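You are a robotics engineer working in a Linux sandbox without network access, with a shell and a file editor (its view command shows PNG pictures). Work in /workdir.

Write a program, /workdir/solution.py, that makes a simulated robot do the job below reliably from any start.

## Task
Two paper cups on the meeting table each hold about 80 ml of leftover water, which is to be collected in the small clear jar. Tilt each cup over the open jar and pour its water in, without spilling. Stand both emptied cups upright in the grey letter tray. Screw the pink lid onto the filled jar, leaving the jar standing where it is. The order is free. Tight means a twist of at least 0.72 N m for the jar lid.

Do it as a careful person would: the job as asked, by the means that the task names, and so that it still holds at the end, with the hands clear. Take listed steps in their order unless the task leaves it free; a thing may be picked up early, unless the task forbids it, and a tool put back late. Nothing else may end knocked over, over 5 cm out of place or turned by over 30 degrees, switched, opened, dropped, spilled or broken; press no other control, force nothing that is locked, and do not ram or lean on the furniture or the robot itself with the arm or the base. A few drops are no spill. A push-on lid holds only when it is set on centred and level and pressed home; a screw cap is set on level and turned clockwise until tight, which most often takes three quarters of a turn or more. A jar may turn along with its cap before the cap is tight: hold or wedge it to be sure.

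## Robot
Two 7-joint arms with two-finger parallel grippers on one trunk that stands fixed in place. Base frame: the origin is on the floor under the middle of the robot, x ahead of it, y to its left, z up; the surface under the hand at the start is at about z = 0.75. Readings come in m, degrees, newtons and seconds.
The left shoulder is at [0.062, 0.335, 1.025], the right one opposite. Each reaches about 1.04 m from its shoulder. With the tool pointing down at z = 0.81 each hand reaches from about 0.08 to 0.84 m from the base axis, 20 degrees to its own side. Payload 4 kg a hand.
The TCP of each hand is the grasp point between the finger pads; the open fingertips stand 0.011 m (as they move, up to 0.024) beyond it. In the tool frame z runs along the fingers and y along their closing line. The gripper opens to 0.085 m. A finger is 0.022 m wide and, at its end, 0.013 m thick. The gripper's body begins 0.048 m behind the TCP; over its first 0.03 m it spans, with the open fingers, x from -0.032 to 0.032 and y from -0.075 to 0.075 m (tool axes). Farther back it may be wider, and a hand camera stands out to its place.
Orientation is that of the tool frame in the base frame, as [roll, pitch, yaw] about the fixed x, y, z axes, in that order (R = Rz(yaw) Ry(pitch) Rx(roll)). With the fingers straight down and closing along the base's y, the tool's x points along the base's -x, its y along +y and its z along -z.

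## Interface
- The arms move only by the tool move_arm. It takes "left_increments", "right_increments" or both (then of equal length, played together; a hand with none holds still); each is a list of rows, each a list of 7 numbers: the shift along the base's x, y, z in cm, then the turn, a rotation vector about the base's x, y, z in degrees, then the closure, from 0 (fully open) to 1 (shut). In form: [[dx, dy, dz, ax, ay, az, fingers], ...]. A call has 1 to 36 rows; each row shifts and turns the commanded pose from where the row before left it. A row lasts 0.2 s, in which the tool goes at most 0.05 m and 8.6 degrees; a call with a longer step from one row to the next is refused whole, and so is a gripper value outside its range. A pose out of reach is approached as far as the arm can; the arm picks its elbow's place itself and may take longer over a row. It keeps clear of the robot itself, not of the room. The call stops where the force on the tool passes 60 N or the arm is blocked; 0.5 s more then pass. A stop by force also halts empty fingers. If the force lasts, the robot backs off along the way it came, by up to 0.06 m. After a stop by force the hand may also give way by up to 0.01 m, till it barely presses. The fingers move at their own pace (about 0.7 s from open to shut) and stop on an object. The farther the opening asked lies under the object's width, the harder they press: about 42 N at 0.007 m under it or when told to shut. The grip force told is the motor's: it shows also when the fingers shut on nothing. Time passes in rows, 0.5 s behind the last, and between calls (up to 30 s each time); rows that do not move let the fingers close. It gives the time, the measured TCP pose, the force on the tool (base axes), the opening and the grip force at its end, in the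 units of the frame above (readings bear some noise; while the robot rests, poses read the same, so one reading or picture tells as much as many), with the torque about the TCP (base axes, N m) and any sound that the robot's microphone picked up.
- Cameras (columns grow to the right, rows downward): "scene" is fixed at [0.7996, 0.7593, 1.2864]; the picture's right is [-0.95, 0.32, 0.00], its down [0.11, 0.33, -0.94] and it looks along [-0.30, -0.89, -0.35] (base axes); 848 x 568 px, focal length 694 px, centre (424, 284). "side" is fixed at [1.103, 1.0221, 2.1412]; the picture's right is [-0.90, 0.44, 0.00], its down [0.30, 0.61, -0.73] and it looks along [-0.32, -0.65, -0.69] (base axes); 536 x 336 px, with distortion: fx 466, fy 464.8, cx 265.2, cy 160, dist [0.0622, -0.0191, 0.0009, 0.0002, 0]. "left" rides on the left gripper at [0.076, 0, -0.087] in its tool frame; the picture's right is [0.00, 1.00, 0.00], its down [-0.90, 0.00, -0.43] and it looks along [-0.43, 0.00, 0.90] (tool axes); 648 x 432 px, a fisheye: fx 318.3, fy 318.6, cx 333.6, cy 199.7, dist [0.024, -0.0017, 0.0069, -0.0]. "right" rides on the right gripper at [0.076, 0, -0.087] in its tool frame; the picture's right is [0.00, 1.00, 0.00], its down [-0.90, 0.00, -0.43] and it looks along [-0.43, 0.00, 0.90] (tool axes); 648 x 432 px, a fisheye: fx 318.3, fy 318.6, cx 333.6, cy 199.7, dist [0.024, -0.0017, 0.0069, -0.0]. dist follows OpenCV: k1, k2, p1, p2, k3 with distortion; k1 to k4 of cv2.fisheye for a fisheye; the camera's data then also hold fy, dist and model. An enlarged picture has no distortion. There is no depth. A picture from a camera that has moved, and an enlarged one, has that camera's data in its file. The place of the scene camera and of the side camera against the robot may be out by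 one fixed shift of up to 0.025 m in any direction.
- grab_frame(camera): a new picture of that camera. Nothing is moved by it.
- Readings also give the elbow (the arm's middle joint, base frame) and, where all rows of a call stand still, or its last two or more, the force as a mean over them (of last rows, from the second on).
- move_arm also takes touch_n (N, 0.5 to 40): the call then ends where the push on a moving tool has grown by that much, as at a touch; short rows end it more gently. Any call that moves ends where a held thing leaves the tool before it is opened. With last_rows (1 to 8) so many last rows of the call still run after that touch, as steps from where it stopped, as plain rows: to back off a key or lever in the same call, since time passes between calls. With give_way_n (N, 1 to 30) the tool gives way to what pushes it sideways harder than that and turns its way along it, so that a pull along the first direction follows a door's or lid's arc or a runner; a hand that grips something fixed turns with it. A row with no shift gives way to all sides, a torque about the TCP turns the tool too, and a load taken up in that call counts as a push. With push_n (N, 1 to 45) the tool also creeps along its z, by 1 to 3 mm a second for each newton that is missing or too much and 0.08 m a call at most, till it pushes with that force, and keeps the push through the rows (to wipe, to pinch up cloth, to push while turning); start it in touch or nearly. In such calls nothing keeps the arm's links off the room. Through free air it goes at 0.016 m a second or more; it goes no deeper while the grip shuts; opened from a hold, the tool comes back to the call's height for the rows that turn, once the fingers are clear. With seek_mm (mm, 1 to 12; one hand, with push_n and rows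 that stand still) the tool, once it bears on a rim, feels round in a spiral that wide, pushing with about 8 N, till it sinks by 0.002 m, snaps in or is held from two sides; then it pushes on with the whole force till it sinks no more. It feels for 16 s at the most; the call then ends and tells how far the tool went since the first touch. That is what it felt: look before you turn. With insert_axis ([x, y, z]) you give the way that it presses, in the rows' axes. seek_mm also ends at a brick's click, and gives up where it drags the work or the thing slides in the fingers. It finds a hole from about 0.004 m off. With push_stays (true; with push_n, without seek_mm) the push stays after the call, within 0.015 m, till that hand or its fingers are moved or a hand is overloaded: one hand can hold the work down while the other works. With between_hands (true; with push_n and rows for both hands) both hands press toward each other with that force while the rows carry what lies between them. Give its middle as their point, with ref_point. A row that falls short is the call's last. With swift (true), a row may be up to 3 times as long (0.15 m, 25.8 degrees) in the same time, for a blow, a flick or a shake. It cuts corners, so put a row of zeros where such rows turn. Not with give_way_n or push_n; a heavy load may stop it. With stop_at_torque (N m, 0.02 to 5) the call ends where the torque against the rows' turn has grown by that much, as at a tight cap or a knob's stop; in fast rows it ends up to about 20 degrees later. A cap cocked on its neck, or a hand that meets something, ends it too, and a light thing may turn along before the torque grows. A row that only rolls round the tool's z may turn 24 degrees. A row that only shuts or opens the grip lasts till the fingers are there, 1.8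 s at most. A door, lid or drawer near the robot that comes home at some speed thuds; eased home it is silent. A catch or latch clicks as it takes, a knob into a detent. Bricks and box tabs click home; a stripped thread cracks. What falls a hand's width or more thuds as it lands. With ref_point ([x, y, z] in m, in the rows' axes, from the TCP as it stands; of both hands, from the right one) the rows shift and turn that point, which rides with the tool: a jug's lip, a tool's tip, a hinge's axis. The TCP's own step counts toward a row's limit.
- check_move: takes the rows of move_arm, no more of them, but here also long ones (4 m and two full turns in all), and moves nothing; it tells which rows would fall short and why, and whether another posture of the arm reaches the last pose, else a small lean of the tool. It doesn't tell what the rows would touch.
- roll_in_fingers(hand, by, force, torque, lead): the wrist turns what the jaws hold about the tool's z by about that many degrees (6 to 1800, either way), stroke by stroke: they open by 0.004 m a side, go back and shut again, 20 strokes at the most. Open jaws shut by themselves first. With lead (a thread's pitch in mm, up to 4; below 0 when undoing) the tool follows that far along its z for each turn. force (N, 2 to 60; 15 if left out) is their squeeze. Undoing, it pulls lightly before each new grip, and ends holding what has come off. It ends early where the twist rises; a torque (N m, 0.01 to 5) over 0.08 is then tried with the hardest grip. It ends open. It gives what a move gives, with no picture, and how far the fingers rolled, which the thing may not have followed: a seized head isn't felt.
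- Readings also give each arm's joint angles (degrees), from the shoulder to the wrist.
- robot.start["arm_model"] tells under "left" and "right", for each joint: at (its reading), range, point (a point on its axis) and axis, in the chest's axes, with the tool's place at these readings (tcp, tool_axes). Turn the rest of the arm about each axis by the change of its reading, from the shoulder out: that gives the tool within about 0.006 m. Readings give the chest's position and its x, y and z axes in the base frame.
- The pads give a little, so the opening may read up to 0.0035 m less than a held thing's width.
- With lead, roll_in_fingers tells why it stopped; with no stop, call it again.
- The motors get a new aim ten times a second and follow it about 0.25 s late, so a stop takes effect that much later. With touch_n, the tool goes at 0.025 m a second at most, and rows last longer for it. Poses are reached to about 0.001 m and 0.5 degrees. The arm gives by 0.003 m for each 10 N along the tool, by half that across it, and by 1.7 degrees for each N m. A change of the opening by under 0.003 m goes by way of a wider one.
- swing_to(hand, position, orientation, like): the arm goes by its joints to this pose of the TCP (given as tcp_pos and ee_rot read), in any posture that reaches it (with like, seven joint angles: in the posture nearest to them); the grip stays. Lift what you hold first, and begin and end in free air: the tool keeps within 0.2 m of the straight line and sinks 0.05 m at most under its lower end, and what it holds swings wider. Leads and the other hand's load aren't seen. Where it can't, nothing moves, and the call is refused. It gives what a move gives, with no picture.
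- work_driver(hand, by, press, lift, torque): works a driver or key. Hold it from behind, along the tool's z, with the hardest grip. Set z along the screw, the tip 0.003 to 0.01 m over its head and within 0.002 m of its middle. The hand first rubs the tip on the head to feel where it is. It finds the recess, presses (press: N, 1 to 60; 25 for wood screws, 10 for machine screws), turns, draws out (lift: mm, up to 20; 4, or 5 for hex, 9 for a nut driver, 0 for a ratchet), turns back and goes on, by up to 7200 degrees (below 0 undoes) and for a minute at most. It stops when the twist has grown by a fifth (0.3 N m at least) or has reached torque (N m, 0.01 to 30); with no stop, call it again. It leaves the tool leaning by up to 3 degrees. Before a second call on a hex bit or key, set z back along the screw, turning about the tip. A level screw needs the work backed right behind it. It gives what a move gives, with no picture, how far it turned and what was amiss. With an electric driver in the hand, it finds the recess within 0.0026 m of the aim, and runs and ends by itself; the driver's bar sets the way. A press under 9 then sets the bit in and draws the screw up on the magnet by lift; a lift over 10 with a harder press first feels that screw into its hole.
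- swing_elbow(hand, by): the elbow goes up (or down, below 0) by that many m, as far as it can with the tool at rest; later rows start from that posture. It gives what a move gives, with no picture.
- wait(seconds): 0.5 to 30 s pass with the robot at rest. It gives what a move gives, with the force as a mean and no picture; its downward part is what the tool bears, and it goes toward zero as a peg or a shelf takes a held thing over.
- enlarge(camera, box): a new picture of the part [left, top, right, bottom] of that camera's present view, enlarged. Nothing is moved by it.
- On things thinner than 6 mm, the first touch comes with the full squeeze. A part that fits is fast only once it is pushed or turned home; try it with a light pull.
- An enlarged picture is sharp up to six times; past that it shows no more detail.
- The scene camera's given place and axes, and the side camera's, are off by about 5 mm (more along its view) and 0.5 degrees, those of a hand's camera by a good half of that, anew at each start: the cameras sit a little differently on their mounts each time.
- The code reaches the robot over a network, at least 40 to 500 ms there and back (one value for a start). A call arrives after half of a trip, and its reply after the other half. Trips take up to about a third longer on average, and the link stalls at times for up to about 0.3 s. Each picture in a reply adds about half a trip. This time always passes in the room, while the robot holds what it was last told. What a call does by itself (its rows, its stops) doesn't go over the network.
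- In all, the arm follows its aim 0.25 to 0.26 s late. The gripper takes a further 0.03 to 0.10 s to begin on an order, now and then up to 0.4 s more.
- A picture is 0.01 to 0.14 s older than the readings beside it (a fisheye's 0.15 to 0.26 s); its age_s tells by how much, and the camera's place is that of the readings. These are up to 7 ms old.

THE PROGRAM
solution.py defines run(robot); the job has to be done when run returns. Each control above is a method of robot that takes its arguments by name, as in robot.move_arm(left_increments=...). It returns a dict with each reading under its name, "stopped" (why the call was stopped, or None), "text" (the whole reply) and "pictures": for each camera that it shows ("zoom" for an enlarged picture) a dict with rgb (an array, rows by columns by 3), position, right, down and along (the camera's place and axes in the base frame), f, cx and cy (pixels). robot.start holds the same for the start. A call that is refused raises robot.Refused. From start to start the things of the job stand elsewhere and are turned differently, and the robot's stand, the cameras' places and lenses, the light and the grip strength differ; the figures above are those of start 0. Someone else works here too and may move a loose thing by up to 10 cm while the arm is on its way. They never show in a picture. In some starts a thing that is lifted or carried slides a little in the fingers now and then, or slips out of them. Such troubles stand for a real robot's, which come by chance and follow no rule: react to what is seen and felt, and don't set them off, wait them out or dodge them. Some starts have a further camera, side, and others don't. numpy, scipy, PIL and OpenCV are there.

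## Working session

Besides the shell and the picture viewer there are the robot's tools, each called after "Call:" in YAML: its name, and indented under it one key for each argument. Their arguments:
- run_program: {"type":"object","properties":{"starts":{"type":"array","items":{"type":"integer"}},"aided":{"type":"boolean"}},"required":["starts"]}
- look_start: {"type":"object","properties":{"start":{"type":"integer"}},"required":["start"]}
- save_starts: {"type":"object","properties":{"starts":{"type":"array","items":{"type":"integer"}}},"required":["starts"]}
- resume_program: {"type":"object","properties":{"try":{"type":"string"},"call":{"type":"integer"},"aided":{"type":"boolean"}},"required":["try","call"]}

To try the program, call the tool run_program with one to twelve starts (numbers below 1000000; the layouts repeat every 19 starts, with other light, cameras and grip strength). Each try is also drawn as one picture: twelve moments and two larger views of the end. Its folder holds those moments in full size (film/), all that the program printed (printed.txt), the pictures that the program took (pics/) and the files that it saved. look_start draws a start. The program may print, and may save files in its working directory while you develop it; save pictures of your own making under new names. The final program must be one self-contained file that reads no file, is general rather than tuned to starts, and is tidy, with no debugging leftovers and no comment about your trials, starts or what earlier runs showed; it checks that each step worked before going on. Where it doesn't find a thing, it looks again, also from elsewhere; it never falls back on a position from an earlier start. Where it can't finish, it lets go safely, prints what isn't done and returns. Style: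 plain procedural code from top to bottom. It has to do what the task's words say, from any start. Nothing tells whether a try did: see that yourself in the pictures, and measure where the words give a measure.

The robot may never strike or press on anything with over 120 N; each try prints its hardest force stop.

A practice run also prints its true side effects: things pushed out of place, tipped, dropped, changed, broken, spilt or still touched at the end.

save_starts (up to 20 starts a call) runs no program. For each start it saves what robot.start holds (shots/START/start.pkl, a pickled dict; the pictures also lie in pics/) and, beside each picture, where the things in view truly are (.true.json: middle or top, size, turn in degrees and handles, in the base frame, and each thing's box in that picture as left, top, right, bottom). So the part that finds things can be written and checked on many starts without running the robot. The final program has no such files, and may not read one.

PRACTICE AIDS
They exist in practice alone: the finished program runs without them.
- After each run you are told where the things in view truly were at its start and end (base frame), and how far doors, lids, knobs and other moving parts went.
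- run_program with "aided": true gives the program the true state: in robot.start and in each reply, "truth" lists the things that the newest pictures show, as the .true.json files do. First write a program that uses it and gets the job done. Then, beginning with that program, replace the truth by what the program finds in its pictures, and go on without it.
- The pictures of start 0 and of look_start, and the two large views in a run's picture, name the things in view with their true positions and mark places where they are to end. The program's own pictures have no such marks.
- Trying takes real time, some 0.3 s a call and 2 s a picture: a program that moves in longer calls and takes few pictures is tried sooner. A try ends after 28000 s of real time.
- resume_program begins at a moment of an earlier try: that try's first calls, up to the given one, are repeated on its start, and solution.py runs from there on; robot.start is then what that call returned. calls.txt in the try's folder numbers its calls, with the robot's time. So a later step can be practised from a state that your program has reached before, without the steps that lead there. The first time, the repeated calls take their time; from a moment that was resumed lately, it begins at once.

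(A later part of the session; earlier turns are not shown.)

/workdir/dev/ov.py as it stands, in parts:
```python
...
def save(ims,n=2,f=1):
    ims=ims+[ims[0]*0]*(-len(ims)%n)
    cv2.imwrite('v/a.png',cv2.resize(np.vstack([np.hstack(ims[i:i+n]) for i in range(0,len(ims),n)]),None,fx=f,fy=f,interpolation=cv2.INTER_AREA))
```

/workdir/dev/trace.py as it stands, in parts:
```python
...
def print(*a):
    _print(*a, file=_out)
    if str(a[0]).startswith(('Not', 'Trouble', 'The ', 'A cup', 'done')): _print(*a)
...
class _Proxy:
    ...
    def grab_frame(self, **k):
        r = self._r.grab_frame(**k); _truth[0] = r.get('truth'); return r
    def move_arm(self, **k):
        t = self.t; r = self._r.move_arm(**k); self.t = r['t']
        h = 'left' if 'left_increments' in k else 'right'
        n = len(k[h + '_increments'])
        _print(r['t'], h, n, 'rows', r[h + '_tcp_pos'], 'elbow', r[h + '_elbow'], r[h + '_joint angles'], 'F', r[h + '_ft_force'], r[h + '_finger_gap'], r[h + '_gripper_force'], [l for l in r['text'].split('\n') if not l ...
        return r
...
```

View /workdir/v/a.png

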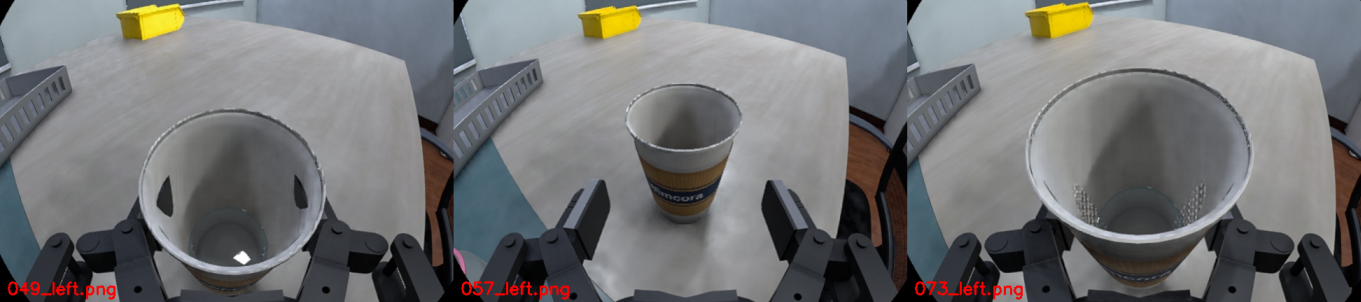

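```bash
cd /workdir && cat > solution.py <<'E'
def run(robot):
    h = 'right'
    def gap(g):
        for _ in range(3):
            r = robot.move_arm(**{h + '_increments': [[0.0] * 6 + [1 - g / 0.085]] * 3})
            if not r['stopped']: break
        m = robot.wait(seconds=0.5); n = robot.wait(seconds=0.5)
        return r[h + '_finger_gap'], r[h + '_gripper_force'], m[h + '_gripper_force'], n[h + '_gripper_force']
    for g in (0.0725, 0.0705, 0.0685, 0.0675, 0.0665, 0.0655, 0.0645, 0.0635, 0.062):
        a = gap(g); robot.grab_frame(camera=h); gap(0.085); b = gap(0.0695); gap(0.085)
        print(g, a, 'then at .0695', b)
E
```

```text
(no output)
```

Call:
resume_program:
  try: "051_start246"
  call: 32

```text
start 246: the program ran to its end; ended at 227 s after 123 calls; force stops 0; side effects: cup broken; picture: runs/052_start246/film.png
truly, at the start (base frame, m): paper cup middle [0.384, 0.012, 0.806], turned 64.0 degrees; plastic jar middle [0.503, 0.018, 0.796], turned 93.0 degrees; letter tray top [0.834, 0.028, 0.754], turned 114.0 degrees; paper cup middle [0.591, -0.41, 0.806], turned -60.0 degrees; jar lid middle [0.42, -0.15, 0.757], turned -90.0 degrees
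truly, at the end (base frame, m): paper cup middle [0.38, 0.034, 0.806], turned 68.0 degrees; plastic jar middle [0.503, 0.018, 0.796], turned 93.0 degrees; letter tray top [0.834, 0.028, 0.754], turned 114.0 degrees; paper cup middle [0.591, -0.41, 0.806], turned -60.0 degrees; jar lid middle [0.42, -0.15, 0.757], turned -90.0 degrees; letter tray middle [0.834, 0.028, 0.783], turned 114.0 degrees
truly, parts that move: cable box lid turns from 0 (shut) to 105 (open) degrees: -0 at the start, -0 to -0 on the way, -0 at the end
0.0725 (0.071, 4.7, 4.9, 5.2) then at .0695 (0.0704, 3.2, 3.9, 3.6)
0.0705 (0.0712, 3.8, 3.6, 3.5) then at .0695 (0.0707, 3.9, 3.1, 3.7)
0.0685 (0.0697, 4.1, 4.4, 4.6) then at .0695 (0.0704, 4.3, 3.5, 3.4)
0.0675 (0.0688, 5.2, 5.8, 4.4) then at .0695 (0.0703, 3.4, 3.8, 4.1)
0.0665 (0.0682, 6.3, 6.2, 6.0) then at .0695 (0.0703, 3.9, 3.6, 3.2)
0.0655 (0.0669, 4.9, 4.9, 4.7) then at .0695 (0.0702, 2.1, 2.5, 2.1)
0.0645 (0.0646, 6.9, 7.3, 7.1) then at .0695 (0.0683, 3.0, 3.3, 3.6)
0.0635 (0.0648, 5.6, 6.2, 6.6) then at .0695 (0.07, 1.8, 1.7, 1.6)
0.062 (0.0635, 11.0, 10.8, 33.2) then at .0695 (0.07, 0.0, 0.0, 0.0)
```

```bash
cd /workdir && cp final_v4.py solution.py; python3 - <<'E'
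from PIL import Image, ImageDraw
import glob
fs=sorted(glob.glob('runs/052_start246/pics/*_right.png'))[-9:]
W,H=300,260
s=Image.new('RGB',(5*W,2*H))
for i,(f,g) in enumerate(zip(fs,(0.0725, 0.0705, 0.0685, 0.0675, 0.0665, 0.0655, 0.0645, 0.0635, 0.062))):
    im=Image.open(f).convert('RGB').crop((183,80,483,340)); ImageDraw.Draw(im).text((3,3),str(g),fill=(255,255,0))
    s.paste(im,((i%5)*W,(i//5)*H))
s.save('v/a.png')
E
```

```text
(no output)
```

View /workdir/v/a.png

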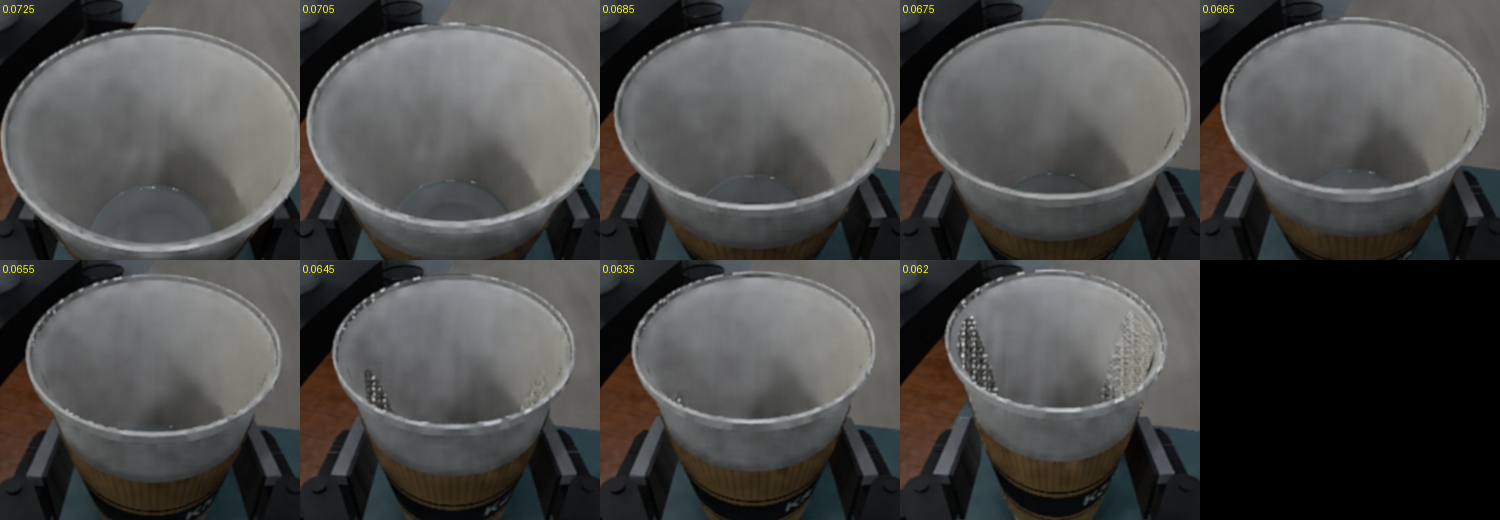

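```bash
cd /workdir && cat > solution.py <<'E'
import numpy as np
def run(robot):
    h = 'left'
    def gap(g, n=1):
        return robot.move_arm(**{h + '_increments': [[0.0] * 6 + [1 - g / 0.085]] * n})
    for step in (0.002, 0.0028, 0.003, 0.0032, 0.0036, 0.004):
        out = []
        for _ in range(3):
            g = 0.074; r = gap(0.085, 3); r = gap(g, 3)
            for k in range(5):
                g -= step; t = r['t']; r = gap(g)
                out.append((round(r['t'] - t, 1), round((r[h + '_finger_gap'] - g) * 1e3, 1)))
        print(step, ' '.join(f'{a}/{b}' for a, b in out))
E
```

```text
(no output)
```

Call:
resume_program:
  try: "051_start246"
  call: 32

```text
start 246: the program ran to its end; ended at 239 s after 126 calls; force stops 0; side effects: none; picture: runs/053_start246/film.png
truly, at the start (base frame, m): paper cup middle [0.384, 0.012, 0.806], turned 64.0 degrees; plastic jar middle [0.503, 0.018, 0.796], turned 93.0 degrees; letter tray top [0.834, 0.028, 0.754], turned 114.0 degrees; paper cup middle [0.591, -0.41, 0.806], turned -60.0 degrees; jar lid middle [0.42, -0.15, 0.757], turned -90.0 degrees
truly, at the end (base frame, m): paper cup middle [0.384, 0.012, 0.806], turned 64.0 degrees; plastic jar middle [0.503, 0.018, 0.796], turned 93.0 degrees; letter tray top [0.834, 0.028, 0.754], turned 114.0 degrees; paper cup middle [0.591, -0.41, 0.806], turned -60.0 degrees; jar lid middle [0.42, -0.15, 0.757], turned -90.0 degrees; letter tray middle [0.834, 0.028, 0.783], turned 114.0 degrees
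0.002 1.0/0.5 1.3/0.7 1.2/0.6 1.3/-0.3 1.3/0.2 1.3/0.2 1.3/-0.1 1.2/0.0 1.3/0.3 1.3/0.0 1.3/0.1 1.2/0.0 1.3/0.2 1.3/1.0 1.2/0.5
0.0028 1.2/-0.2 0.8/0.1 1.3/0.0 1.2/0.1 1.3/-0.1 1.3/0.1 1.3/0.5 1.2/0.2 0.8/-0.1 1.3/-0.0 1.2/-0.1 1.2/0.8 1.3/0.0 1.2/0.2 0.8/-0.1
0.003 1.3/0.3 0.8/-0.2 1.2/0.3 1.3/-0.1 1.3/0.2 1.3/0.1 0.7/0.2 0.8/0.2 1.2/0.1 0.8/0.5 0.8/0.4 0.8/0.1 0.7/-0.2 0.8/0.1 1.3/-0.2
0.0032 0.8/0.0 1.2/0.5 0.8/0.4 1.3/-0.1 1.2/-0.0 1.2/0.0 1.3/0.5 0.8/0.5 1.2/1.0 1.3/0.2 0.8/0.0 1.2/0.3 0.8/0.5 1.3/0.7 1.3/-0.1
0.0036 1.2/-0.1 0.8/0.5 1.3/-0.2 1.2/0.7 0.8/0.4 1.3/0.1 1.3/0.3 1.2/-0.1 0.8/0.8 1.0/0.1 1.4/0.1 1.3/0.6 1.2/-0.1 1.3/0.5 1.3/0.0
0.004 1.2/0.0 0.8/0.0 1.3/0.1 1.5/-0.2 1.2/0.1 0.7/-0.1 1.3/-0.1 1.2/0.0 0.8/-0.1 0.8/-0.2 1.3/-0.1 0.7/0.0 0.8/-0.3 1.2/-0.1 0.8/-0.2
```

```bash
cd /workdir && cp final_v4.py solution.py
```

```text
(no output)
```

```bash
cd /workdir && cat > solution.py <<'E'
import numpy as np
def run(robot):
    h = 'left'
    def gap(g, n=1, d=0.0):
        return robot.move_arm(**{h + '_increments': [[0.0, 0.0, d] + [0.0] * 3 + [1 - g / 0.085]] * n})
    for d in (0.1, 0.0):
      for step in (0.002, 0.0032, 0.004, 0.005, 0.0065):
        out = []
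        for _ in range(3):
            g = 0.074; r = gap(0.085, 3); r = gap(g, 3)
            for k in range(4):
                g -= step; t = r['t']; r = gap(g, 1, d * (-1) ** k)
                out.append((round(r['t'] - t, 1), round((r[h + '_finger_gap'] - g) * 1e3, 1)))
                r = gap(g, 3)
        print(d, step, ' '.join(f'{a}/{b}' for a, b in out))
E
```

```text
(no output)
```

Call:
resume_program:
  try: "051_start246"
  call: 32

```text
start 246: the program ran to its end; ended at 439 s after 300 calls; force stops 0; side effects: none; picture: runs/054_start246/film.png
truly, at the start (base frame, m): paper cup middle [0.384, 0.012, 0.806], turned 64.0 degrees; plastic jar middle [0.503, 0.018, 0.796], turned 93.0 degrees; letter tray top [0.834, 0.028, 0.754], turned 114.0 degrees; paper cup middle [0.591, -0.41, 0.806], turned -60.0 degrees; jar lid middle [0.42, -0.15, 0.757], turned -90.0 degrees
truly, at the end (base frame, m): paper cup middle [0.384, 0.012, 0.806], turned 64.0 degrees; plastic jar middle [0.503, 0.018, 0.796], turned 93.0 degrees; letter tray top [0.834, 0.028, 0.754], turned 114.0 degrees; paper cup middle [0.591, -0.41, 0.806], turned -60.0 degrees; jar lid middle [0.42, -0.15, 0.757], turned -90.0 degrees; letter tray middle [0.834, 0.028, 0.783], turned 114.0 degrees
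0.1 0.002 1.0/0.5 1.2/0.4 1.3/0.5 1.3/-0.3 1.3/-0.1 1.3/0.1 1.3/-0.3 1.2/0.1 1.3/-0.1 1.2/-0.2 1.3/0.4 1.3/0.1
0.1 0.0032 1.2/-0.2 0.8/0.5 0.8/0.4 0.7/-0.2 1.3/-0.2 1.3/0.3 1.2/0.3 1.3/-0.5 0.9/0.4 1.2/0.3 1.3/0.5 1.3/0.9
0.1 0.004 1.2/0.1 1.3/0.2 1.3/0.2 1.2/-0.1 0.9/0.1 1.3/0.1 0.8/0.1 0.8/-0.1 1.3/0.1 1.3/-0.1 0.8/-0.1 0.7/-0.2
0.1 0.005 0.9/0.3 1.0/0.4 1.0/0.5 1.0/0.1 0.9/0.3 1.0/0.4 1.0/0.3 1.0/0.5 0.9/0.4 0.9/0.5 1.0/0.3 1.0/0.6
0.1 0.0065 0.9/-0.5 0.9/0.0 1.0/-0.3 1.0/0.5 0.9/-0.2 0.9/0.3 0.9/-0.4 1.0/0.2 1.0/1.0 0.9/0.2 0.9/-0.3 1.0/0.3
0.0 0.002 0.9/0.1 1.2/0.0 1.3/0.2 1.3/0.4 1.2/-0.1 1.3/0.1 1.3/0.1 1.2/0.1 1.3/0.0 1.3/0.0 1.3/0.3 1.0/0.5
0.0 0.0032 1.2/0.3 0.8/0.5 0.8/0.1 0.8/0.2 1.3/0.4 0.8/1.0 0.8/-0.0 1.2/0.2 0.8/0.4 1.3/0.7 0.7/-0.1 1.2/-0.1
0.0 0.004 1.3/-0.1 0.7/-0.1 1.2/-0.2 0.8/0.1 0.8/-0.1 1.2/0.0 1.3/-0.3 0.8/0.2 0.7/0.0 1.2/0.1 1.3/0.2 1.3/-0.1
0.0 0.005 0.9/0.1 1.0/0.0 1.0/0.2 1.0/0.1 0.9/0.4 1.0/0.3 1.0/0.0 1.0/-0.3 0.9/-0.3 0.9/-0.1 0.7/-0.2 0.9/0.1
0.0 0.0065 1.0/0.6 1.0/-0.2 1.1/0.3 1.0/-0.3 1.0/0.4 1.0/-0.3 0.9/0.3 0.9/0.0 1.0/0.5 0.9/0.0 0.9/0.4 1.0/0.1
```

```bash
cd /workdir && cp final_v4.py solution.py
```

```text
(no output)
```

```bash
cd /workdir && cat > solution.py <<'E'
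import numpy as np
def run(robot):
    h = 'right'
    G = [0.085]
    def mv(d=(0, 0, 0), n=3):
        for _ in range(3):
            r = robot.move_arm(**{h + '_increments': [[*(np.array(d) * 100 / n), 0, 0, 0, 1 - G[0] / 0.085]] * n})
            if not r['stopped'] or any(d): break
        return r
    def gap(g):
        G[0] = g; return mv()
    def cup():
        r = robot.grab_frame(camera=h); p = np.array(r[h + '_tcp_pos'])
        return min((np.array(o['centre']) for o in r['truth'] if 'cup' in o['name']), key=lambda c: np.linalg.norm(c - p)), p
    c0, p0 = cup(); off = (c0 - p0) * [1, 1, 0]
    for trial in range(20):
        step = (0.0032, 0.005)[trial % 2]
        c, p = cup(); mv(np.r_[(c - off - p)[:2], 0.75 + 0.043 - p[2]], 5)
        gap(0.0675); r0 = mv((0, 0, 0.025), 6); a, p = cup()
        t = robot.wait(seconds=0.5)['t']; r1 = gap(0.0675 - step); b, q = cup()
        print(step, 'before', r0[h + '_gripper_force'], round((a - p)[2] * 1e3), 'after', r1[h + '_gripper_force'], r1[h + '_finger_gap'], round((b - q)[2] * 1e3), 'dt', round(r1['t'] - t, 1), r0['stopped'] and 'L')
        mv((0, 0, 0.807 - b[2]), 6); gap(0.085)
E
```

```text
(no output)
```

Call:
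resume_program:
  try: "051_start246"
  call: 32
  aided: true

```text
start 246: the program crashed; ended at 87 s after 1 calls; force stops 0; side effects: none; picture: runs/055_start246/film.png
truly, at the start (base frame, m): paper cup middle [0.384, 0.012, 0.806], turned 64.0 degrees; plastic jar middle [0.503, 0.018, 0.796], turned 93.0 degrees; letter tray top [0.834, 0.028, 0.754], turned 114.0 degrees; paper cup middle [0.591, -0.41, 0.806], turned -60.0 degrees; jar lid middle [0.42, -0.15, 0.757], turned -90.0 degrees
truly, at the end (base frame, m): paper cup middle [0.384, 0.012, 0.806], turned 64.0 degrees; plastic jar middle [0.503, 0.018, 0.796], turned 93.0 degrees; letter tray top [0.834, 0.028, 0.754], turned 114.0 degrees; paper cup middle [0.591, -0.41, 0.806], turned -60.0 degrees; jar lid middle [0.42, -0.15, 0.757], turned -90.0 degrees; letter tray middle [0.834, 0.028, 0.783], turned 114.0 degrees
Traceback (most recent call last):
  File "solution.py", line 15, in run
    c0, p0 = cup(); off = (c0 - p0) * [1, 1, 0]
             ~~~^^
  File "solution.py", line 13, in cup
    r = robot.grab_frame(camera=h); p = np.array(r[h + '_tcp_pos'])
                                                 ~^^^^^^^^^^^^^^^^
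KeyError: 'right_tcp_pos'
```

```bash
cd /workdir && cp final_v4.py solution.py
```

```text
(no output)
```

```bash
cd /workdir && sed "s/r = robot.grab_frame(camera=h); p = np.array(r\[h + '_tcp_pos'\])/p = np.array(robot.wait(seconds=0.5)[h + '_tcp_pos']); r = robot.grab_frame(camera=h)/" runs/055_start246/solution.py > solution.py; grep -n "grab_frame" solution.py
```

```text
13:        p = np.array(robot.wait(seconds=0.5)[h + '_tcp_pos']); r = robot.grab_frame(camera=h)
```

Call:
resume_program:
  try: "051_start246"
  call: 32
  aided: true

```text
start 246: the program ran to its end; ended at 381 s after 274 calls; force stops 0; side effects: cup broken; picture: runs/056_start246/film.png
truly, at the start (base frame, m): paper cup middle [0.384, 0.012, 0.806], turned 64.0 degrees; plastic jar middle [0.503, 0.018, 0.796], turned 93.0 degrees; letter tray top [0.834, 0.028, 0.754], turned 114.0 degrees; paper cup middle [0.591, -0.41, 0.806], turned -60.0 degrees; jar lid middle [0.42, -0.15, 0.757], turned -90.0 degrees
truly, at the end (base frame, m): paper cup middle [0.398, 0.029, 0.806], turned 52.0 degrees; plastic jar middle [0.516, 0.022, 0.796], turned 91.0 degrees; letter tray top [0.834, 0.028, 0.754], turned 114.0 degrees; paper cup middle [0.591, -0.41, 0.806], turned -60.0 degrees; jar lid middle [0.42, -0.15, 0.757], turned -90.0 degrees; letter tray middle [0.834, 0.028, 0.783], turned 114.0 degrees
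0.0032 before 5.2 12 after 5.1 0.0656 12 dt 1.2 None
0.005 before 2.5 12 after 10.5 0.0618 11 dt 1.4 None
0.0032 before 2.2 13 after 29.4 0.0618 -13 dt 1.9 None
0.005 before 0.6 12 after 5.0 0.0611 11 dt 1.4 None
0.0032 before 0.6 11 after 33.4 0.0628 -13 dt 1.9 None
0.005 before 1.2 9 after 0.4 0.0637 -13 dt 5.0 None
0.0032 before 0.6 -4 after 3.2 0.0638 -7 dt 1.4 None
0.005 before 1.2 -3 after 4.0 0.0639 -12 dt 2.7 None
0.0032 before 1.2 1 after 3.7 0.065 -14 dt 4.4 None
0.005 before 0.5 1 after 4.7 0.0607 -2 dt 1.4 None
0.0032 before 1.1 0 after 3.1 0.0632 -2 dt 1.4 None
0.005 before 0.4 -3 after 4.7 0.0641 -11 dt 3.8 None
0.0032 before 0.3 -1 after 2.6 0.0657 -11 dt 2.7 None
0.005 before 0.5 -7 after 4.5 0.0626 -11 dt 1.3 None
0.0032 before 1.0 -2 after 2.6 0.0654 -12 dt 2.7 None
0.005 before 0.6 -6 after 4.5 0.0617 -9 dt 1.3 None
0.0032 before 1.1 -5 after 3.1 0.0635 -7 dt 1.4 None
0.005 before 0.9 -6 after 5.1 0.0629 -13 dt 1.8 None
0.0032 before 0.6 -4 after 3.1 0.0652 -12 dt 4.0 None
0.005 before 0.9 -7 after 5.5 0.0607 -11 dt 1.4 None
```

```bash
cd /workdir && cp final_v4.py solution.py
```

```text
(no output)
```

```bash
cd /workdir && cat > solution.py <<'E'
import numpy as np
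def run(robot):
    h = 'left'
    def gap(g, n=3):
        return robot.move_arm(**{h + '_increments': [[0.0] * 6 + [1 - g / 0.085]] * n})
    for step in (0.0032, 0.0042, 0.0044, 0.0047):
        out = []
        for _ in range(7):
            g = 0.0685; r = gap(0.085, 1); r = gap(g)
            for k in range(3):
                g -= step; t = r['t']; r = gap(g)
                out.append(round(r['t'] - t, 1))
        print(step, *out)
E
```

```text
(no output)
```

Call:
resume_program:
  try: "051_start246"
  call: 32

```text
start 246: the program ran to its end; ended at 262 s after 140 calls; force stops 0; side effects: none; picture: runs/057_start246/film.png
truly, at the start (base frame, m): paper cup middle [0.384, 0.012, 0.806], turned 64.0 degrees; plastic jar middle [0.503, 0.018, 0.796], turned 93.0 degrees; letter tray top [0.834, 0.028, 0.754], turned 114.0 degrees; paper cup middle [0.591, -0.41, 0.806], turned -60.0 degrees; jar lid middle [0.42, -0.15, 0.757], turned -90.0 degrees
truly, at the end (base frame, m): paper cup middle [0.384, 0.012, 0.806], turned 64.0 degrees; plastic jar middle [0.503, 0.018, 0.796], turned 93.0 degrees; letter tray top [0.834, 0.028, 0.754], turned 114.0 degrees; paper cup middle [0.591, -0.41, 0.806], turned -60.0 degrees; jar lid middle [0.42, -0.15, 0.757], turned -90.0 degrees; letter tray middle [0.834, 0.028, 0.783], turned 114.0 degrees
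0.0032 1.1 1.2 1.1 1.1 1.2 1.1 1.1 1.2 1.1 1.2 1.2 1.1 1.1 1.2 1.1 1.2 1.1 1.2 1.1 1.2 1.2
0.0042 1.3 1.2 1.2 1.3 1.2 1.2 1.3 1.2 1.2 1.3 1.2 1.2 1.3 1.2 1.1 1.3 1.4 1.2 1.3 1.2 1.1
0.0044 1.1 1.2 1.3 1.3 1.2 1.3 1.3 1.2 1.3 1.5 1.2 1.3 1.1 1.4 1.3 1.1 1.4 1.3 1.2 1.4 1.3
0.0047 1.4 1.4 1.3 1.4 1.4 1.3 1.4 1.4 1.3 1.2 1.4 1.3 1.2 1.4 1.3 1.4 1.4 1.1 1.4 1.3 1.5
```

```bash
cd /workdir && cp final_v4.py solution.py; grep -n "set_gap\|CUP_SLACK\|CUP_FIRM" src/*.py | cut -c1-170
```

```text
src/00_head.py:39:CUP_SLACK, CUP_FIRM = 2.3, 3.3                   # N of grip; a much harder one creases the paper
src/60_move.py:84:def set_gap(job, hand, gap):
src/80_cups.py:37:    set_gap(job, hand, LID_LOOSE if steep else FULL_GAP)
src/80_cups.py:44:        set_gap(job, hand, FULL_GAP)
src/80_cups.py:64:        if force > CUP_SLACK or fit < 0.4:
src/80_cups.py:66:        set_gap(job, hand, job.gap[hand] - 0.0032)
src/80_cups.py:87:        set_gap(job, hand, gap)
src/80_cups.py:88:        if job.now[hand + "_gripper_force"] > CUP_FIRM:
src/80_cups.py:218:    set_gap(job, hand, FULL_GAP)
src/85_lid.py:46:    set_gap(job, taker, 0.0)
src/85_lid.py:49:    set_gap(job, giver, FULL_GAP)
src/85_lid.py:68:        set_gap(job, hand, 0.0)
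src/85_lid.py:84:    set_gap(job, hand, 0.0)
src/85_lid.py:97:    set_gap(job, hand, 0.0)
src/85_lid.py:117:    set_gap(job, hand, LID_LOOSE)
src/85_lid.py:133:            set_gap(job, hand, LID_LOOSE)
src/85_lid.py:135:            set_gap(job, hand, 0.0)
```

```bash
cd /workdir && awk '$1>=24 && $1<=40 {printf "%s:%s:%s ", $1,$2,substr($4,1,2)}' runs/051_start248/calls.txt; ls runs/051_start248/pics | sed -n 20,44p | grep png | tr '\n' ' '; cat > solution.py <<'E'
import numpy as np
def run(robot):
    h = min(('left', 'right'), key=lambda h: robot.start[h + '_tcp_pos'][2])
    G = [0.085]
    def mv(d=(0, 0, 0), n=3):
        return robot.move_arm(**{h + '_increments': [[*(np.array(d) * 100 / n), 0, 0, 0, 1 - G[0] / 0.085]] * n})
    def gap(g):
        G[0] = g; return mv()
    def cup():
        w = robot.wait(seconds=0.5); p = np.array(w[h + '_tcp_pos']); r = robot.grab_frame(camera=h)
        return min((np.array(o['centre']) for o in r['truth'] if 'cup' in o['name']), key=lambda c: np.linalg.norm(c - p)), p, w
    c0, p0, _ = cup(); off = (c0 - p0) * [1, 1, 0]
    print(h, p0, off)
    for trial in range(30):
        step = (0.0032, 0.005, 0.002)[trial % 3]
        c, p, _ = cup(); mv(np.r_[(c - off - p)[:2], 0.75 + 0.06 - p[2]], 3)
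        gap(0.0725); r0 = mv((0, 0, 0.012), 4); a, p, w0 = cup()
        t = robot.wait(seconds=0.5)['t']; r1 = gap(0.0725 - step); b, q, w1 = cup()
        print(step, 'before', w0[h + '_gripper_force'], round((a[2] - .806) * 1e3), 'after', w1[h + '_gripper_force'], w1[h + '_finger_gap'], round((b[2] - .806) * 1e3), 'dt', round(r1['t'] - t, 1), r0['stopped'] and 'L0' or '', r1['stopped'] and 'L1' or '')
        mv((0, 0, 0.8065 - b[2]), 4); gap(0.085)
E
```

```text
24:74.9:sw 25:75.0:gr 26:78.3:sw 27:78.4:ch 28:78.5:gr 29:78.6:gr 30:81.6:mo 31:81.6:gr 32:84.2:mo 33:85.6:mo 34:86.4:mo 35:88.0:mo 36:88.1:gr 37:88.7:gr 38:91.4:mo 39:93.4:sw 40:93.4:ch 022_right.png 025_left.png 027_right.png 035_right.png 038_right.png 039_left.png 042_right.png 048_right.png 049_right.png 054_right.png 056_right.png 057_left.png 061_right.png 
```

Call:
resume_program:
  try: "051_start248"
  call: 32
  aided: true

```text
start 248: the program ran to its end; ended at 476 s after 392 calls; force stops 0; side effects: none; picture: runs/058_start248/film.png
truly, at the start (base frame, m): paper cup middle [0.669, 0.31, 0.806], turned -21.0 degrees; plastic jar middle [0.695, 0.09, 0.796], turned 178.0 degrees; letter tray top [0.983, 0.031, 0.754], turned 105.0 degrees; paper cup middle [0.631, -0.433, 0.806], turned 147.0 degrees; jar lid middle [0.57, -0.1, 0.757], turned -90.0 degrees
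truly, at the end (base frame, m): paper cup middle [0.622, 0.272, 0.806], turned -11.0 degrees; plastic jar middle [0.695, 0.09, 0.796], turned 178.0 degrees; letter tray top [0.983, 0.031, 0.754], turned 105.0 degrees; paper cup middle [0.631, -0.433, 0.806], turned 147.0 degrees; permanent marker middle [0.765, 0.613, 0.759], turned 77.0 degrees; jar lid middle [0.57, -0.1, 0.757], turned -90.0 degrees; ballpoint pen middle [0.843, 0.631, 0.755], turned -164.0 degrees; marker cap middle [0.771, 0.667, 0.759], turned 77.0 degrees; letter tray middle [0.983, 0.031, 0.783], turned 105.0 degrees
truly, parts that move: cable box lid turns from 0 (shut) to 105 (open) degrees: -0 at the start, -0 to -0 on the way, -0 at the end
right [0.6672 0.3086 0.8143] [ 0.0018  0.0014 -0.    ]
0.0032 before 1.9 11 after 4.3 0.0711 0 dt 1.9  
0.005 before 3.1 12 after 7.2 0.0691 0 dt 2.1  L1
0.002 before 0.7 12 after 4.0 0.0716 0 dt 1.7  L1
0.0032 before 1.6 12 after 3.5 0.0706 0 dt 1.8  L1
0.005 before 0.9 12 after 5.3 0.0687 0 dt 1.8  
0.002 before 1.1 10 after 2.6 0.0703 8 dt 1.3  
0.0032 before 0.8 10 after 3.8 0.0709 0 dt 1.6  L1
0.005 before 0.5 9 after 4.7 0.0693 1 dt 1.9  
0.002 before 1.2 9 after 3.6 0.0721 0 dt 1.9  L1
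0.0032 before 1.0 11 after 6.4 0.0706 0 dt 1.8  
0.005 before 0.7 10 after 5.8 0.0692 0 dt 1.9  
0.002 before 1.1 9 after 2.2 0.0704 8 dt 1.4  
0.0032 before 1.1 9 after 3.5 0.0708 0 dt 1.9  L1
0.005 before 0.9 10 after 4.5 0.0692 0 dt 1.9  
0.002 before 0.9 12 after 4.4 0.0715 0 dt 1.6  L1
0.0032 before 1.3 11 after 2.6 0.0701 9 dt 1.4  
0.005 before 0.7 11 after 9.0 0.069 0 dt 1.9  
0.002 before 1.2 11 after 2.8 0.0718 0 dt 1.8  L1
0.0032 before 0.6 9 after 3.9 0.0708 0 dt 1.8  L1
0.005 before 1.0 9 after 5.3 0.0696 0 dt 1.9  
0.002 before 0.7 10 after 1.9 0.0704 8 dt 1.3  
0.0032 before 0.9 11 after 2.9 0.0696 10 dt 1.4  
0.005 before 1.3 5 after 7.6 0.0697 0 dt 1.9  
0.002 before 1.1 8 after 1.9 0.0703 6 dt 1.2  
0.0032 before 0.3 8 after 2.9 0.0707 0 dt 1.7  L1
0.005 before 0.7 9 after 2.2 0.078 0 dt 1.9  
0.002 before 0.5 8 after 2.1 0.0705 7 dt 1.4  
0.0032 before 0.6 10 after 2.1 0.0695 7 dt 1.2  
0.005 before 1.0 8 after 4.4 0.0687 1 dt 2.0  L1
0.002 before 1.0 8 after 1.7 0.0704 7 dt 1.4
```

```bash
cd /workdir && cp final_v4.py solution.py
```

```text
(no output)
```

```bash
cd /workdir && cat > solution.py <<'E'
import numpy as np
def run(robot):
    h = min(('left', 'right'), key=lambda h: robot.start[h + '_tcp_pos'][2])
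    G = [0.085]
    def rows(rs):
        G[0] = rs[-1][1]
        return robot.move_arm(**{h + '_increments': [[0, 0, 100 * z, 0, 0, 0, 1 - g / 0.085] for z, g in rs]})
    def mv(d=(0, 0, 0), n=3):
        return robot.move_arm(**{h + '_increments': [[*(np.array(d) * 100 / n), 0, 0, 0, 1 - G[0] / 0.085]] * n})
    def gap(g):
        G[0] = g; return mv()
    def cup():
        w = robot.wait(seconds=0.5); p = np.array(w[h + '_tcp_pos']); r = robot.grab_frame(camera=h)
        return min((np.array(o['centre']) for o in r['truth'] if 'cup' in o['name']), key=lambda c: np.linalg.norm(c - p)), p, w
    c0, p0, _ = cup(); off = (c0 - p0) * [1, 1, 0]
    g0, g1 = 0.0725, 0.0685
    ways = {'moving': [(0.006, g1), (0.006, g1), (-0.006, g1), (-0.006, g1)],
            'ramp': [(0, g) for g in np.linspace(g0, g1, 11)[1:]] + [(0, g1)],
            'moving ramp': [(0.004 if i < 4 else -0.004, g) for i, g in enumerate(np.linspace(g0, g1, 9)[1:])] + [(0, g1)]}
    for trial in range(18):
        name = list(ways)[trial % 3]
        c, p, _ = cup(); mv(np.r_[(c - off - p)[:2], 0.75 + 0.06 - p[2]], 3)
        gap(g0); r0 = mv((0, 0, 0.012), 4); a, p, w0 = cup()
        t = w0['t']; r1 = rows(ways[name]); r2 = mv(); b, q, w1 = cup()
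        print(name, 'before', w0[h + '_gripper_force'], round((a[2] - .806) * 1e3), 'after', w1[h + '_gripper_force'], w1[h + '_finger_gap'], round((b[2] - .806) * 1e3), round((q - p)[2] * 1e3), 'dt', round(r1['t'] - t, 1), round(r2['t'] - r1['t'], 1), r0['stopped'] and 'L0' or '', r1['stopped'] and 'L1' or '')
        mv((0, 0, 0.8065 - b[2]), 4); gap(0.085)
E
```

```text
(no output)
```

Call:
resume_program:
  try: "051_start248"
  call: 32
  aided: true

```text
start 248: the program ran to its end; ended at 342 s after 236 calls; force stops 0; side effects: none; picture: runs/059_start248/film.png
truly, at the start (base frame, m): paper cup middle [0.669, 0.31, 0.806], turned -21.0 degrees; plastic jar middle [0.695, 0.09, 0.796], turned 178.0 degrees; letter tray top [0.983, 0.031, 0.754], turned 105.0 degrees; paper cup middle [0.631, -0.433, 0.806], turned 147.0 degrees; jar lid middle [0.57, -0.1, 0.757], turned -90.0 degrees
truly, at the end (base frame, m): paper cup middle [0.662, 0.303, 0.806], turned -11.0 degrees; plastic jar middle [0.695, 0.09, 0.796], turned 178.0 degrees; letter tray top [0.983, 0.031, 0.754], turned 105.0 degrees; paper cup middle [0.631, -0.433, 0.806], turned 147.0 degrees; permanent marker middle [0.765, 0.613, 0.759], turned 77.0 degrees; ballpoint pen middle [0.843, 0.631, 0.755], turned -164.0 degrees; marker cap middle [0.771, 0.667, 0.759], turned 77.0 degrees; jar lid middle [0.57, -0.1, 0.757], turned -90.0 degrees; letter tray middle [0.983, 0.031, 0.783], turned 105.0 degrees; ballpoint pen middle [0.921, 0.645, 0.755], turned 169.0 degrees
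moving before 3.6 0 after 3.1 0.0707 0 -6 dt 2.1 1.8 L0 L1
ramp before 1.4 11 after 6.4 0.0699 0 1 dt 3.3 1.2  
moving ramp before 1.9 12 after 4.0 0.0697 11 -1 dt 2.5 1.2  
moving before 1.7 11 after 5.5 0.07 1 1 dt 2.1 1.1  L1
ramp before 1.3 12 after 5.3 0.0702 0 1 dt 4.1 1.2  
moving ramp before 1.5 12 after 5.4 0.0704 0 1 dt 3.2 1.2  
moving before 1.2 10 after 4.1 0.07 0 0 dt 2.0 1.7  
ramp before 1.3 11 after 5.0 0.0702 0 1 dt 3.8 1.2  
moving ramp before 1.1 10 after 3.2 0.07 8 0 dt 2.4 1.2  
moving before 1.5 11 after 6.2 0.0701 0 2 dt 2.1 1.2  
ramp before 1.7 8 after 5.2 0.0702 1 1 dt 3.5 1.2  
moving ramp before 1.7 0 after 3.6 0.0694 0 2 dt 2.7 1.1 L0 L1
moving before 1.5 11 after 5.2 0.0704 0 1 dt 2.0 1.2  
ramp before 1.5 10 after 3.2 0.0696 8 0 dt 2.9 1.2  
moving ramp before 1.4 11 after 3.9 0.0693 10 1 dt 2.4 1.2  
moving before 1.8 11 after 2.5 0.0695 0 0 dt 2.2 1.1  
ramp before 1.4 11 after 5.3 0.0703 0 1 dt 3.7 1.2  
moving ramp before 0.8 11 after 3.7 0.0692 9 -1 dt 2.7 1.1
```

```bash
cd /workdir && cp final_v4.py solution.py
```

```text
(no output)
```

```bash
cd /workdir; ls; cmp solution.py final_v4.py && echo same; cat src/00_head.py; cat src/60_move.py
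```

```text
build.sh
dev
final_v1.py
final_v2.py
final_v3.py
final_v4.py
mont.py
pics
runs
shots
solution.py
src
src_dbg
src_v1
src_v10
src_v11
src_v2
src_v3
src_v4
src_v5
src_v6
src_v7
src_v8
src_v9
start0
v
same
"""Pour two paper cups into the jar, stand them in the letter tray, and screw the jar's lid on.

The hand cameras find the things. A pose is a row of x, y, z, azimuth, pitch and roll: the fingers
point along the azimuth, pitched down, and at no roll they close level, with the camera on top.
A plan is a list of poses. Each step makes many plans and takes the easiest that the arm can follow.
"""
from types import SimpleNamespace

import cv2
import numpy as np
from scipy.spatial.transform import Rotation

# The things (m). Heights count from the surface that a thing stands on.
TABLE = 0.75
CUP_HEIGHT, CUP_RIM, CUP_FOOT, CUP_TAPER = 0.112, 0.0448, 0.0295, 0.13
CUP_GIVE, CUP_SQUEEZE = 0.001, 0.006             # how far the rim yields to each N of grip, and at most
CUP_LYING = 82                                   # degrees by which a cup on its side is tilted
SLEEVE, BAND = (0.020, 0.0865), (0.045, 0.061)
JAR_HEIGHT, JAR_RADIUS = 0.093, 0.036
RING_HEIGHT, RING_RADIUS = 0.076, 0.029
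LID_HEIGHT, LID_RADIUS = 0.015, 0.0305
LID_SEATED, THREAD_LEAD = 0.0845, 0.004
TRAY_HALF, TRAY_INSET = np.array([0.1275, 0.1725]), 0.005
TRAY_WALL, TRAY_LIP, TRAY_FLOOR, TRAY_STUB = 0.065, 0.01, 0.004, 0.05

# The robot.
HANDS = ("left", "right")
SIDE = {"left": 1, "right": -1}
OTHER = {"left": "right", "right": "left"}
SHOULDER = {hand: np.array([0.062, 0.335 * SIDE[hand], 1.025]) for hand in HANDS}
UPPER_ARM, FOREARM, HAND_LENGTH = 0.4208, 0.3143, 0.3095
FULL_GAP = 0.085
CAMERA_MOUNT, CAMERA_TILT = np.array([0.076, 0.0, -0.087]), np.radians(25.5)
UP = np.array([0.0, 0.0, 1.0])

# How the things are handled.
TRAVEL = 0.22                                    # height of the TCP at which a held cup clears everything
CUP_PITCH, CUP_GRIP, CUP_AHEAD, CUP_GAP = 14, 0.064, 0.002, 0.0685
CUP_SLACK, CUP_FIRM = 2.3, 3.3                   # N of grip; a much harder one creases the paper
CUP_FREE = 0.068                                 # height of the TCP up to which the open fingers are free of a cup
CUP_LEANS = (0, 8, 15)                           # degrees by which a cup may be set down on the edge of its foot
LEAN_BACK = 0.0007                               # how far a hand keeps off the rim for each degree that it is steeper
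CUP_LOW_GRIP = 0.033                             # height at which a tipped cup is gripped from the side of its foot
JAR_PITCH, JAR_GRIP, JAR_AHEAD = 6, 0.052, 0.008
LID_GRIP, LID_LOOSE, LID_TRAVEL = 0.021, 0.07, 0.18
LID_PITCHES = (90, 80, 72, 65)                   # a leaning hand reaches farther
HANDOVER = np.array([0.6, 0.0, 1.2])             # where the hands meet to turn the lid over
TIGHT, TIGHT_ENOUGH = 1.05, 0.8                  # N m
POUR = np.array([                                # tilt; the lip's distance short of the jar's axis, and over its mouth
    [40, 0.012, 0.125], [40, 0.012, 0.05], [54, 0.008, 0.028], [64, 0.006, 0.017],
    [73, 0.005, 0.013], [90, 0.004, 0.012], [108, 0.002, 0.012]])
GLANCES = ((30, 30), (30, 55), (0, 30), (0, 60), (-35, 35), (45, 20), (-35, 60))    # inward azimuth, pitch


# ---------------------------------------------------------------- moving

def need(condition, trouble):
    if not condition:
        raise RuntimeError(trouble)


def attempt(job, step, *arguments):
    """Do a step. Gives whether it worked, and says so if it didn't."""
    try:
        step(job, *arguments)
    except Exception as trouble:
        print("Trouble:", trouble)
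        return False
    return True


def measured(job, hand):
    """The TCP and the tool's axes, as last read."""
    turn = Rotation.from_euler("xyz", job.now[hand + "_ee_rot"], degrees=True)
    return np.array(job.now[hand + "_tcp_pos"]), turn.as_matrix()


def gripping(job, hand):
    return job.now[hand + "_gripper_force"] > 1.0 and job.now[hand + "_finger_gap"] > 0.05


def rows_for(job, hand, path):
    """The increments that lead from what a hand was last told through a path of poses."""
    points, axes = np.vstack([job.aim[hand][0], path[:, :3]]), np.concatenate([[job.aim[hand][1]], frames(path)])
    turns = Rotation.from_matrix(axes[1:] @ np.swapaxes(axes[:-1], 1, 2)).as_rotvec(degrees=True)
    rows = np.c_[100 * np.diff(points, axis=0), turns, np.full(len(path), 1 - job.gap[hand] / FULL_GAP)]
    return {hand + "_increments": rows.tolist()}


def divided(start, plan, speed, spin):
    """A plan cut into steps of at most this many metres and degrees."""
    path = [start]
    for goal in np.reshape(plan, (-1, 6)):
        change = goal - path[-1]
        count = int(np.ceil(max(length(change[:3]) / speed, np.abs(change[3:]).sum() / spin, 1e-3)))
        path.extend(line(path[-1], goal, count + 1)[1:])


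def note_arrival(job, hand, path):
    """Keep track of where a hand is after a path. Gives why it stopped short, or None, and the pose's number."""
    tcp, axes = measured(job, hand)
    turns = Rotation.from_matrix(axes @ np.swapaxes(frames(path), 1, 2)).as_rotvec(degrees=True)
    miss = length(path[:, :3] - tcp) + 0.002 * length(turns)
    trouble = job.now["stopped"] or ("out of reach" if miss[-1] > 0.02 else None)
    if trouble or "out of reach" in job.now["text"]:
        nearest = miss.argmin()
        angles = path[nearest, 3:] + [turns[nearest, 2], 0, 0]
        if length(turns[nearest, :2]) > 7:
            angles = (Rotation.from_matrix(axes).as_euler("ZYZ", degrees=True) + [180, 90, 0]) % 360 - 180
        job.pose[hand], job.aim[hand] = np.r_[tcp, angles], (tcp, axes)
    else:
        job.pose[hand], job.aim[hand] = path[-1], (path[-1, :3], frames(path[-1]))
    return trouble, miss.argmin() if trouble else len(path) - 1


def try_move(job, hand, plan, speed=0.035, spin=7.0, **options):
    """Follow a plan and come to rest. Gives why the arm stopped short, or None."""
    path = divided(job.pose[hand], plan, speed, spin)
    path = np.vstack([path, path[-1]])
    while len(path):
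        part = np.array_split(path, (len(path) + 35) // 36)[0]
        job.now = job.robot.move_arm(**rows_for(job, hand, part), **options)
        trouble, reached = note_arrival(job, hand, part)
        if trouble and not ("left the tool" in trouble and gripping(job, hand)):
            return trouble
        path = path[reached + 1:]
    return None


def move(job, hand, plan, **pace):
    trouble = try_move(job, hand, plan, **pace)
    need(not trouble, f"the {hand} arm stopped: {trouble}")


def set_gap(job, hand, gap):
    job.gap[hand] = gap
    job.now = job.robot.move_arm(**{hand + "_increments": [[0.0] * 6 + [1 - gap / FULL_GAP]] * 3})


def swing(job, hand, pose):
    """Go to a pose by the joints, into the posture with the elbow up. Gives whether it could be done."""
    like = joint_angles(hand, pose, job.now[hand + "_joint angles"])
    turn = Rotation.from_matrix(frames(pose)).as_euler("xyz", degrees=True)
    try:
        job.now = job.robot.swing_to(hand=hand, position=pose[:3].tolist(), orientation=turn.tolist(),
                                     like=like.tolist())
    except job.robot.Refused:
        return False
    return not note_arrival(job, hand, pose[None])[0]


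def edge_to(job, hand, pose):
    """Go bit by bit to a pose that the arm can't swing to at once, and raise the elbow wherever it sags."""
    for step in divided(job.pose[hand], pose, 0.05, 7)[1:]:
        if not swing(job, hand, step):
            move(job, hand, step)
            sag = SHOULDER[hand][2] + UPPER_ARM * arm_links(hand, step)[1][2] - job.now[hand + "_elbow"][2]
            if sag > 0.03:
                job.now = job.robot.swing_elbow(hand=hand, by=float(sag))


def wrist_pose(hand, wrist, inward, pitch):
    """The pose with the wrist so far ahead of, outside and above the shoulder, and the fingers turned inward."""
    pose = poses(SHOULDER[hand] + np.multiply(wrist, [1, SIDE[hand], 1]), -inward * SIDE[hand], pitch)
    pose[:3] += HAND_LENGTH * frames(pose)[:, 2]
    return pose


def route(hand, start, goal, stage):
    """Poses round the shoulder, so many degrees apart. From flat to steep the wrist straightens high in front."""
    if (start[4] > 60) != (goal[4] > 60):
        first, last = (wrist_pose(hand, [0.4, 0.05, 0.25], 0, 70 if pose[4] > 60 else 5) for pose in (start, goal))
        return [*route(hand, start, first, stage), last, *route(hand, last, goal, stage)]
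    ends = np.array([start, goal])
    count = int(np.ceil(np.abs((goal - start) * [140, 140, 140, 1, 1, 1]).max() / stage - 0.01)) + 1
    wrists = (ends[:, :3] - HAND_LENGTH * frames(ends)[..., 2] - SHOULDER[hand])[:, :2]
    way = line(start, goal, count)
    wrist = np.linspace(*length(wrists), count)[:, None] * heading(np.linspace(*bearing(wrists), count))
    way[:, :2] = (SHOULDER[hand] + wrist + HAND_LENGTH * frames(way)[..., 2])[:, :2]
    return way[1:]


def travel(job, hand, goal, height=TRAVEL):
    """Go up, over all things and down to a pose. The way over goes by the joints, which keeps the elbow up."""
    if job.pose[hand][2] < TABLE + height - 0.002:
        top = raised(job.pose[hand], height)
        move(job, hand, [top, unrolled(top)], speed=0.025)
    for pose in route(hand, job.pose[hand], raised(goal, height), 22 if hand in job.held else 50):
        if not swing(job, hand, pose):
            edge_to(job, hand, pose)
    if goal[2] < TABLE + height - 0.002:
        move(job, hand, goal, speed=0.025)


def park(job, hand, glance=GLANCES[0]):
    """Bring a hand high up at its own side, from where its camera overlooks the table."""
    travel(job, hand, wrist_pose(hand, [0.15, 0.26, 0.36], *glance))


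def in_reach(job, hand, plan):
    path = divided(job.pose[hand], plan, 0.02, 5)
    path = path[np.linspace(0, len(path) - 1, min(len(path), 36)).round().astype(int)]
    return "fall short" not in job.robot.check_move(**rows_for(job, hand, path))["text"]


def choose(job, hand, plans, efforts, height=TRAVEL):
    """Go to the beginning of the easiest plan that the arm can follow, and give its number."""
    efforts = efforts.copy()
    for _ in range(8):
        best = efforts.argmin()
        if not np.isfinite(efforts[best]):
            break
        travel(job, hand, plans[best, 0], height)
        if in_reach(job, hand, plans[best]):
            return best
        efforts += 3 * np.exp(-length(plans[:, -1, 3:] - plans[best, -1, 3:]) / 20)
        efforts[best] = np.inf
    raise RuntimeError(f"the {hand} arm finds no way")
```

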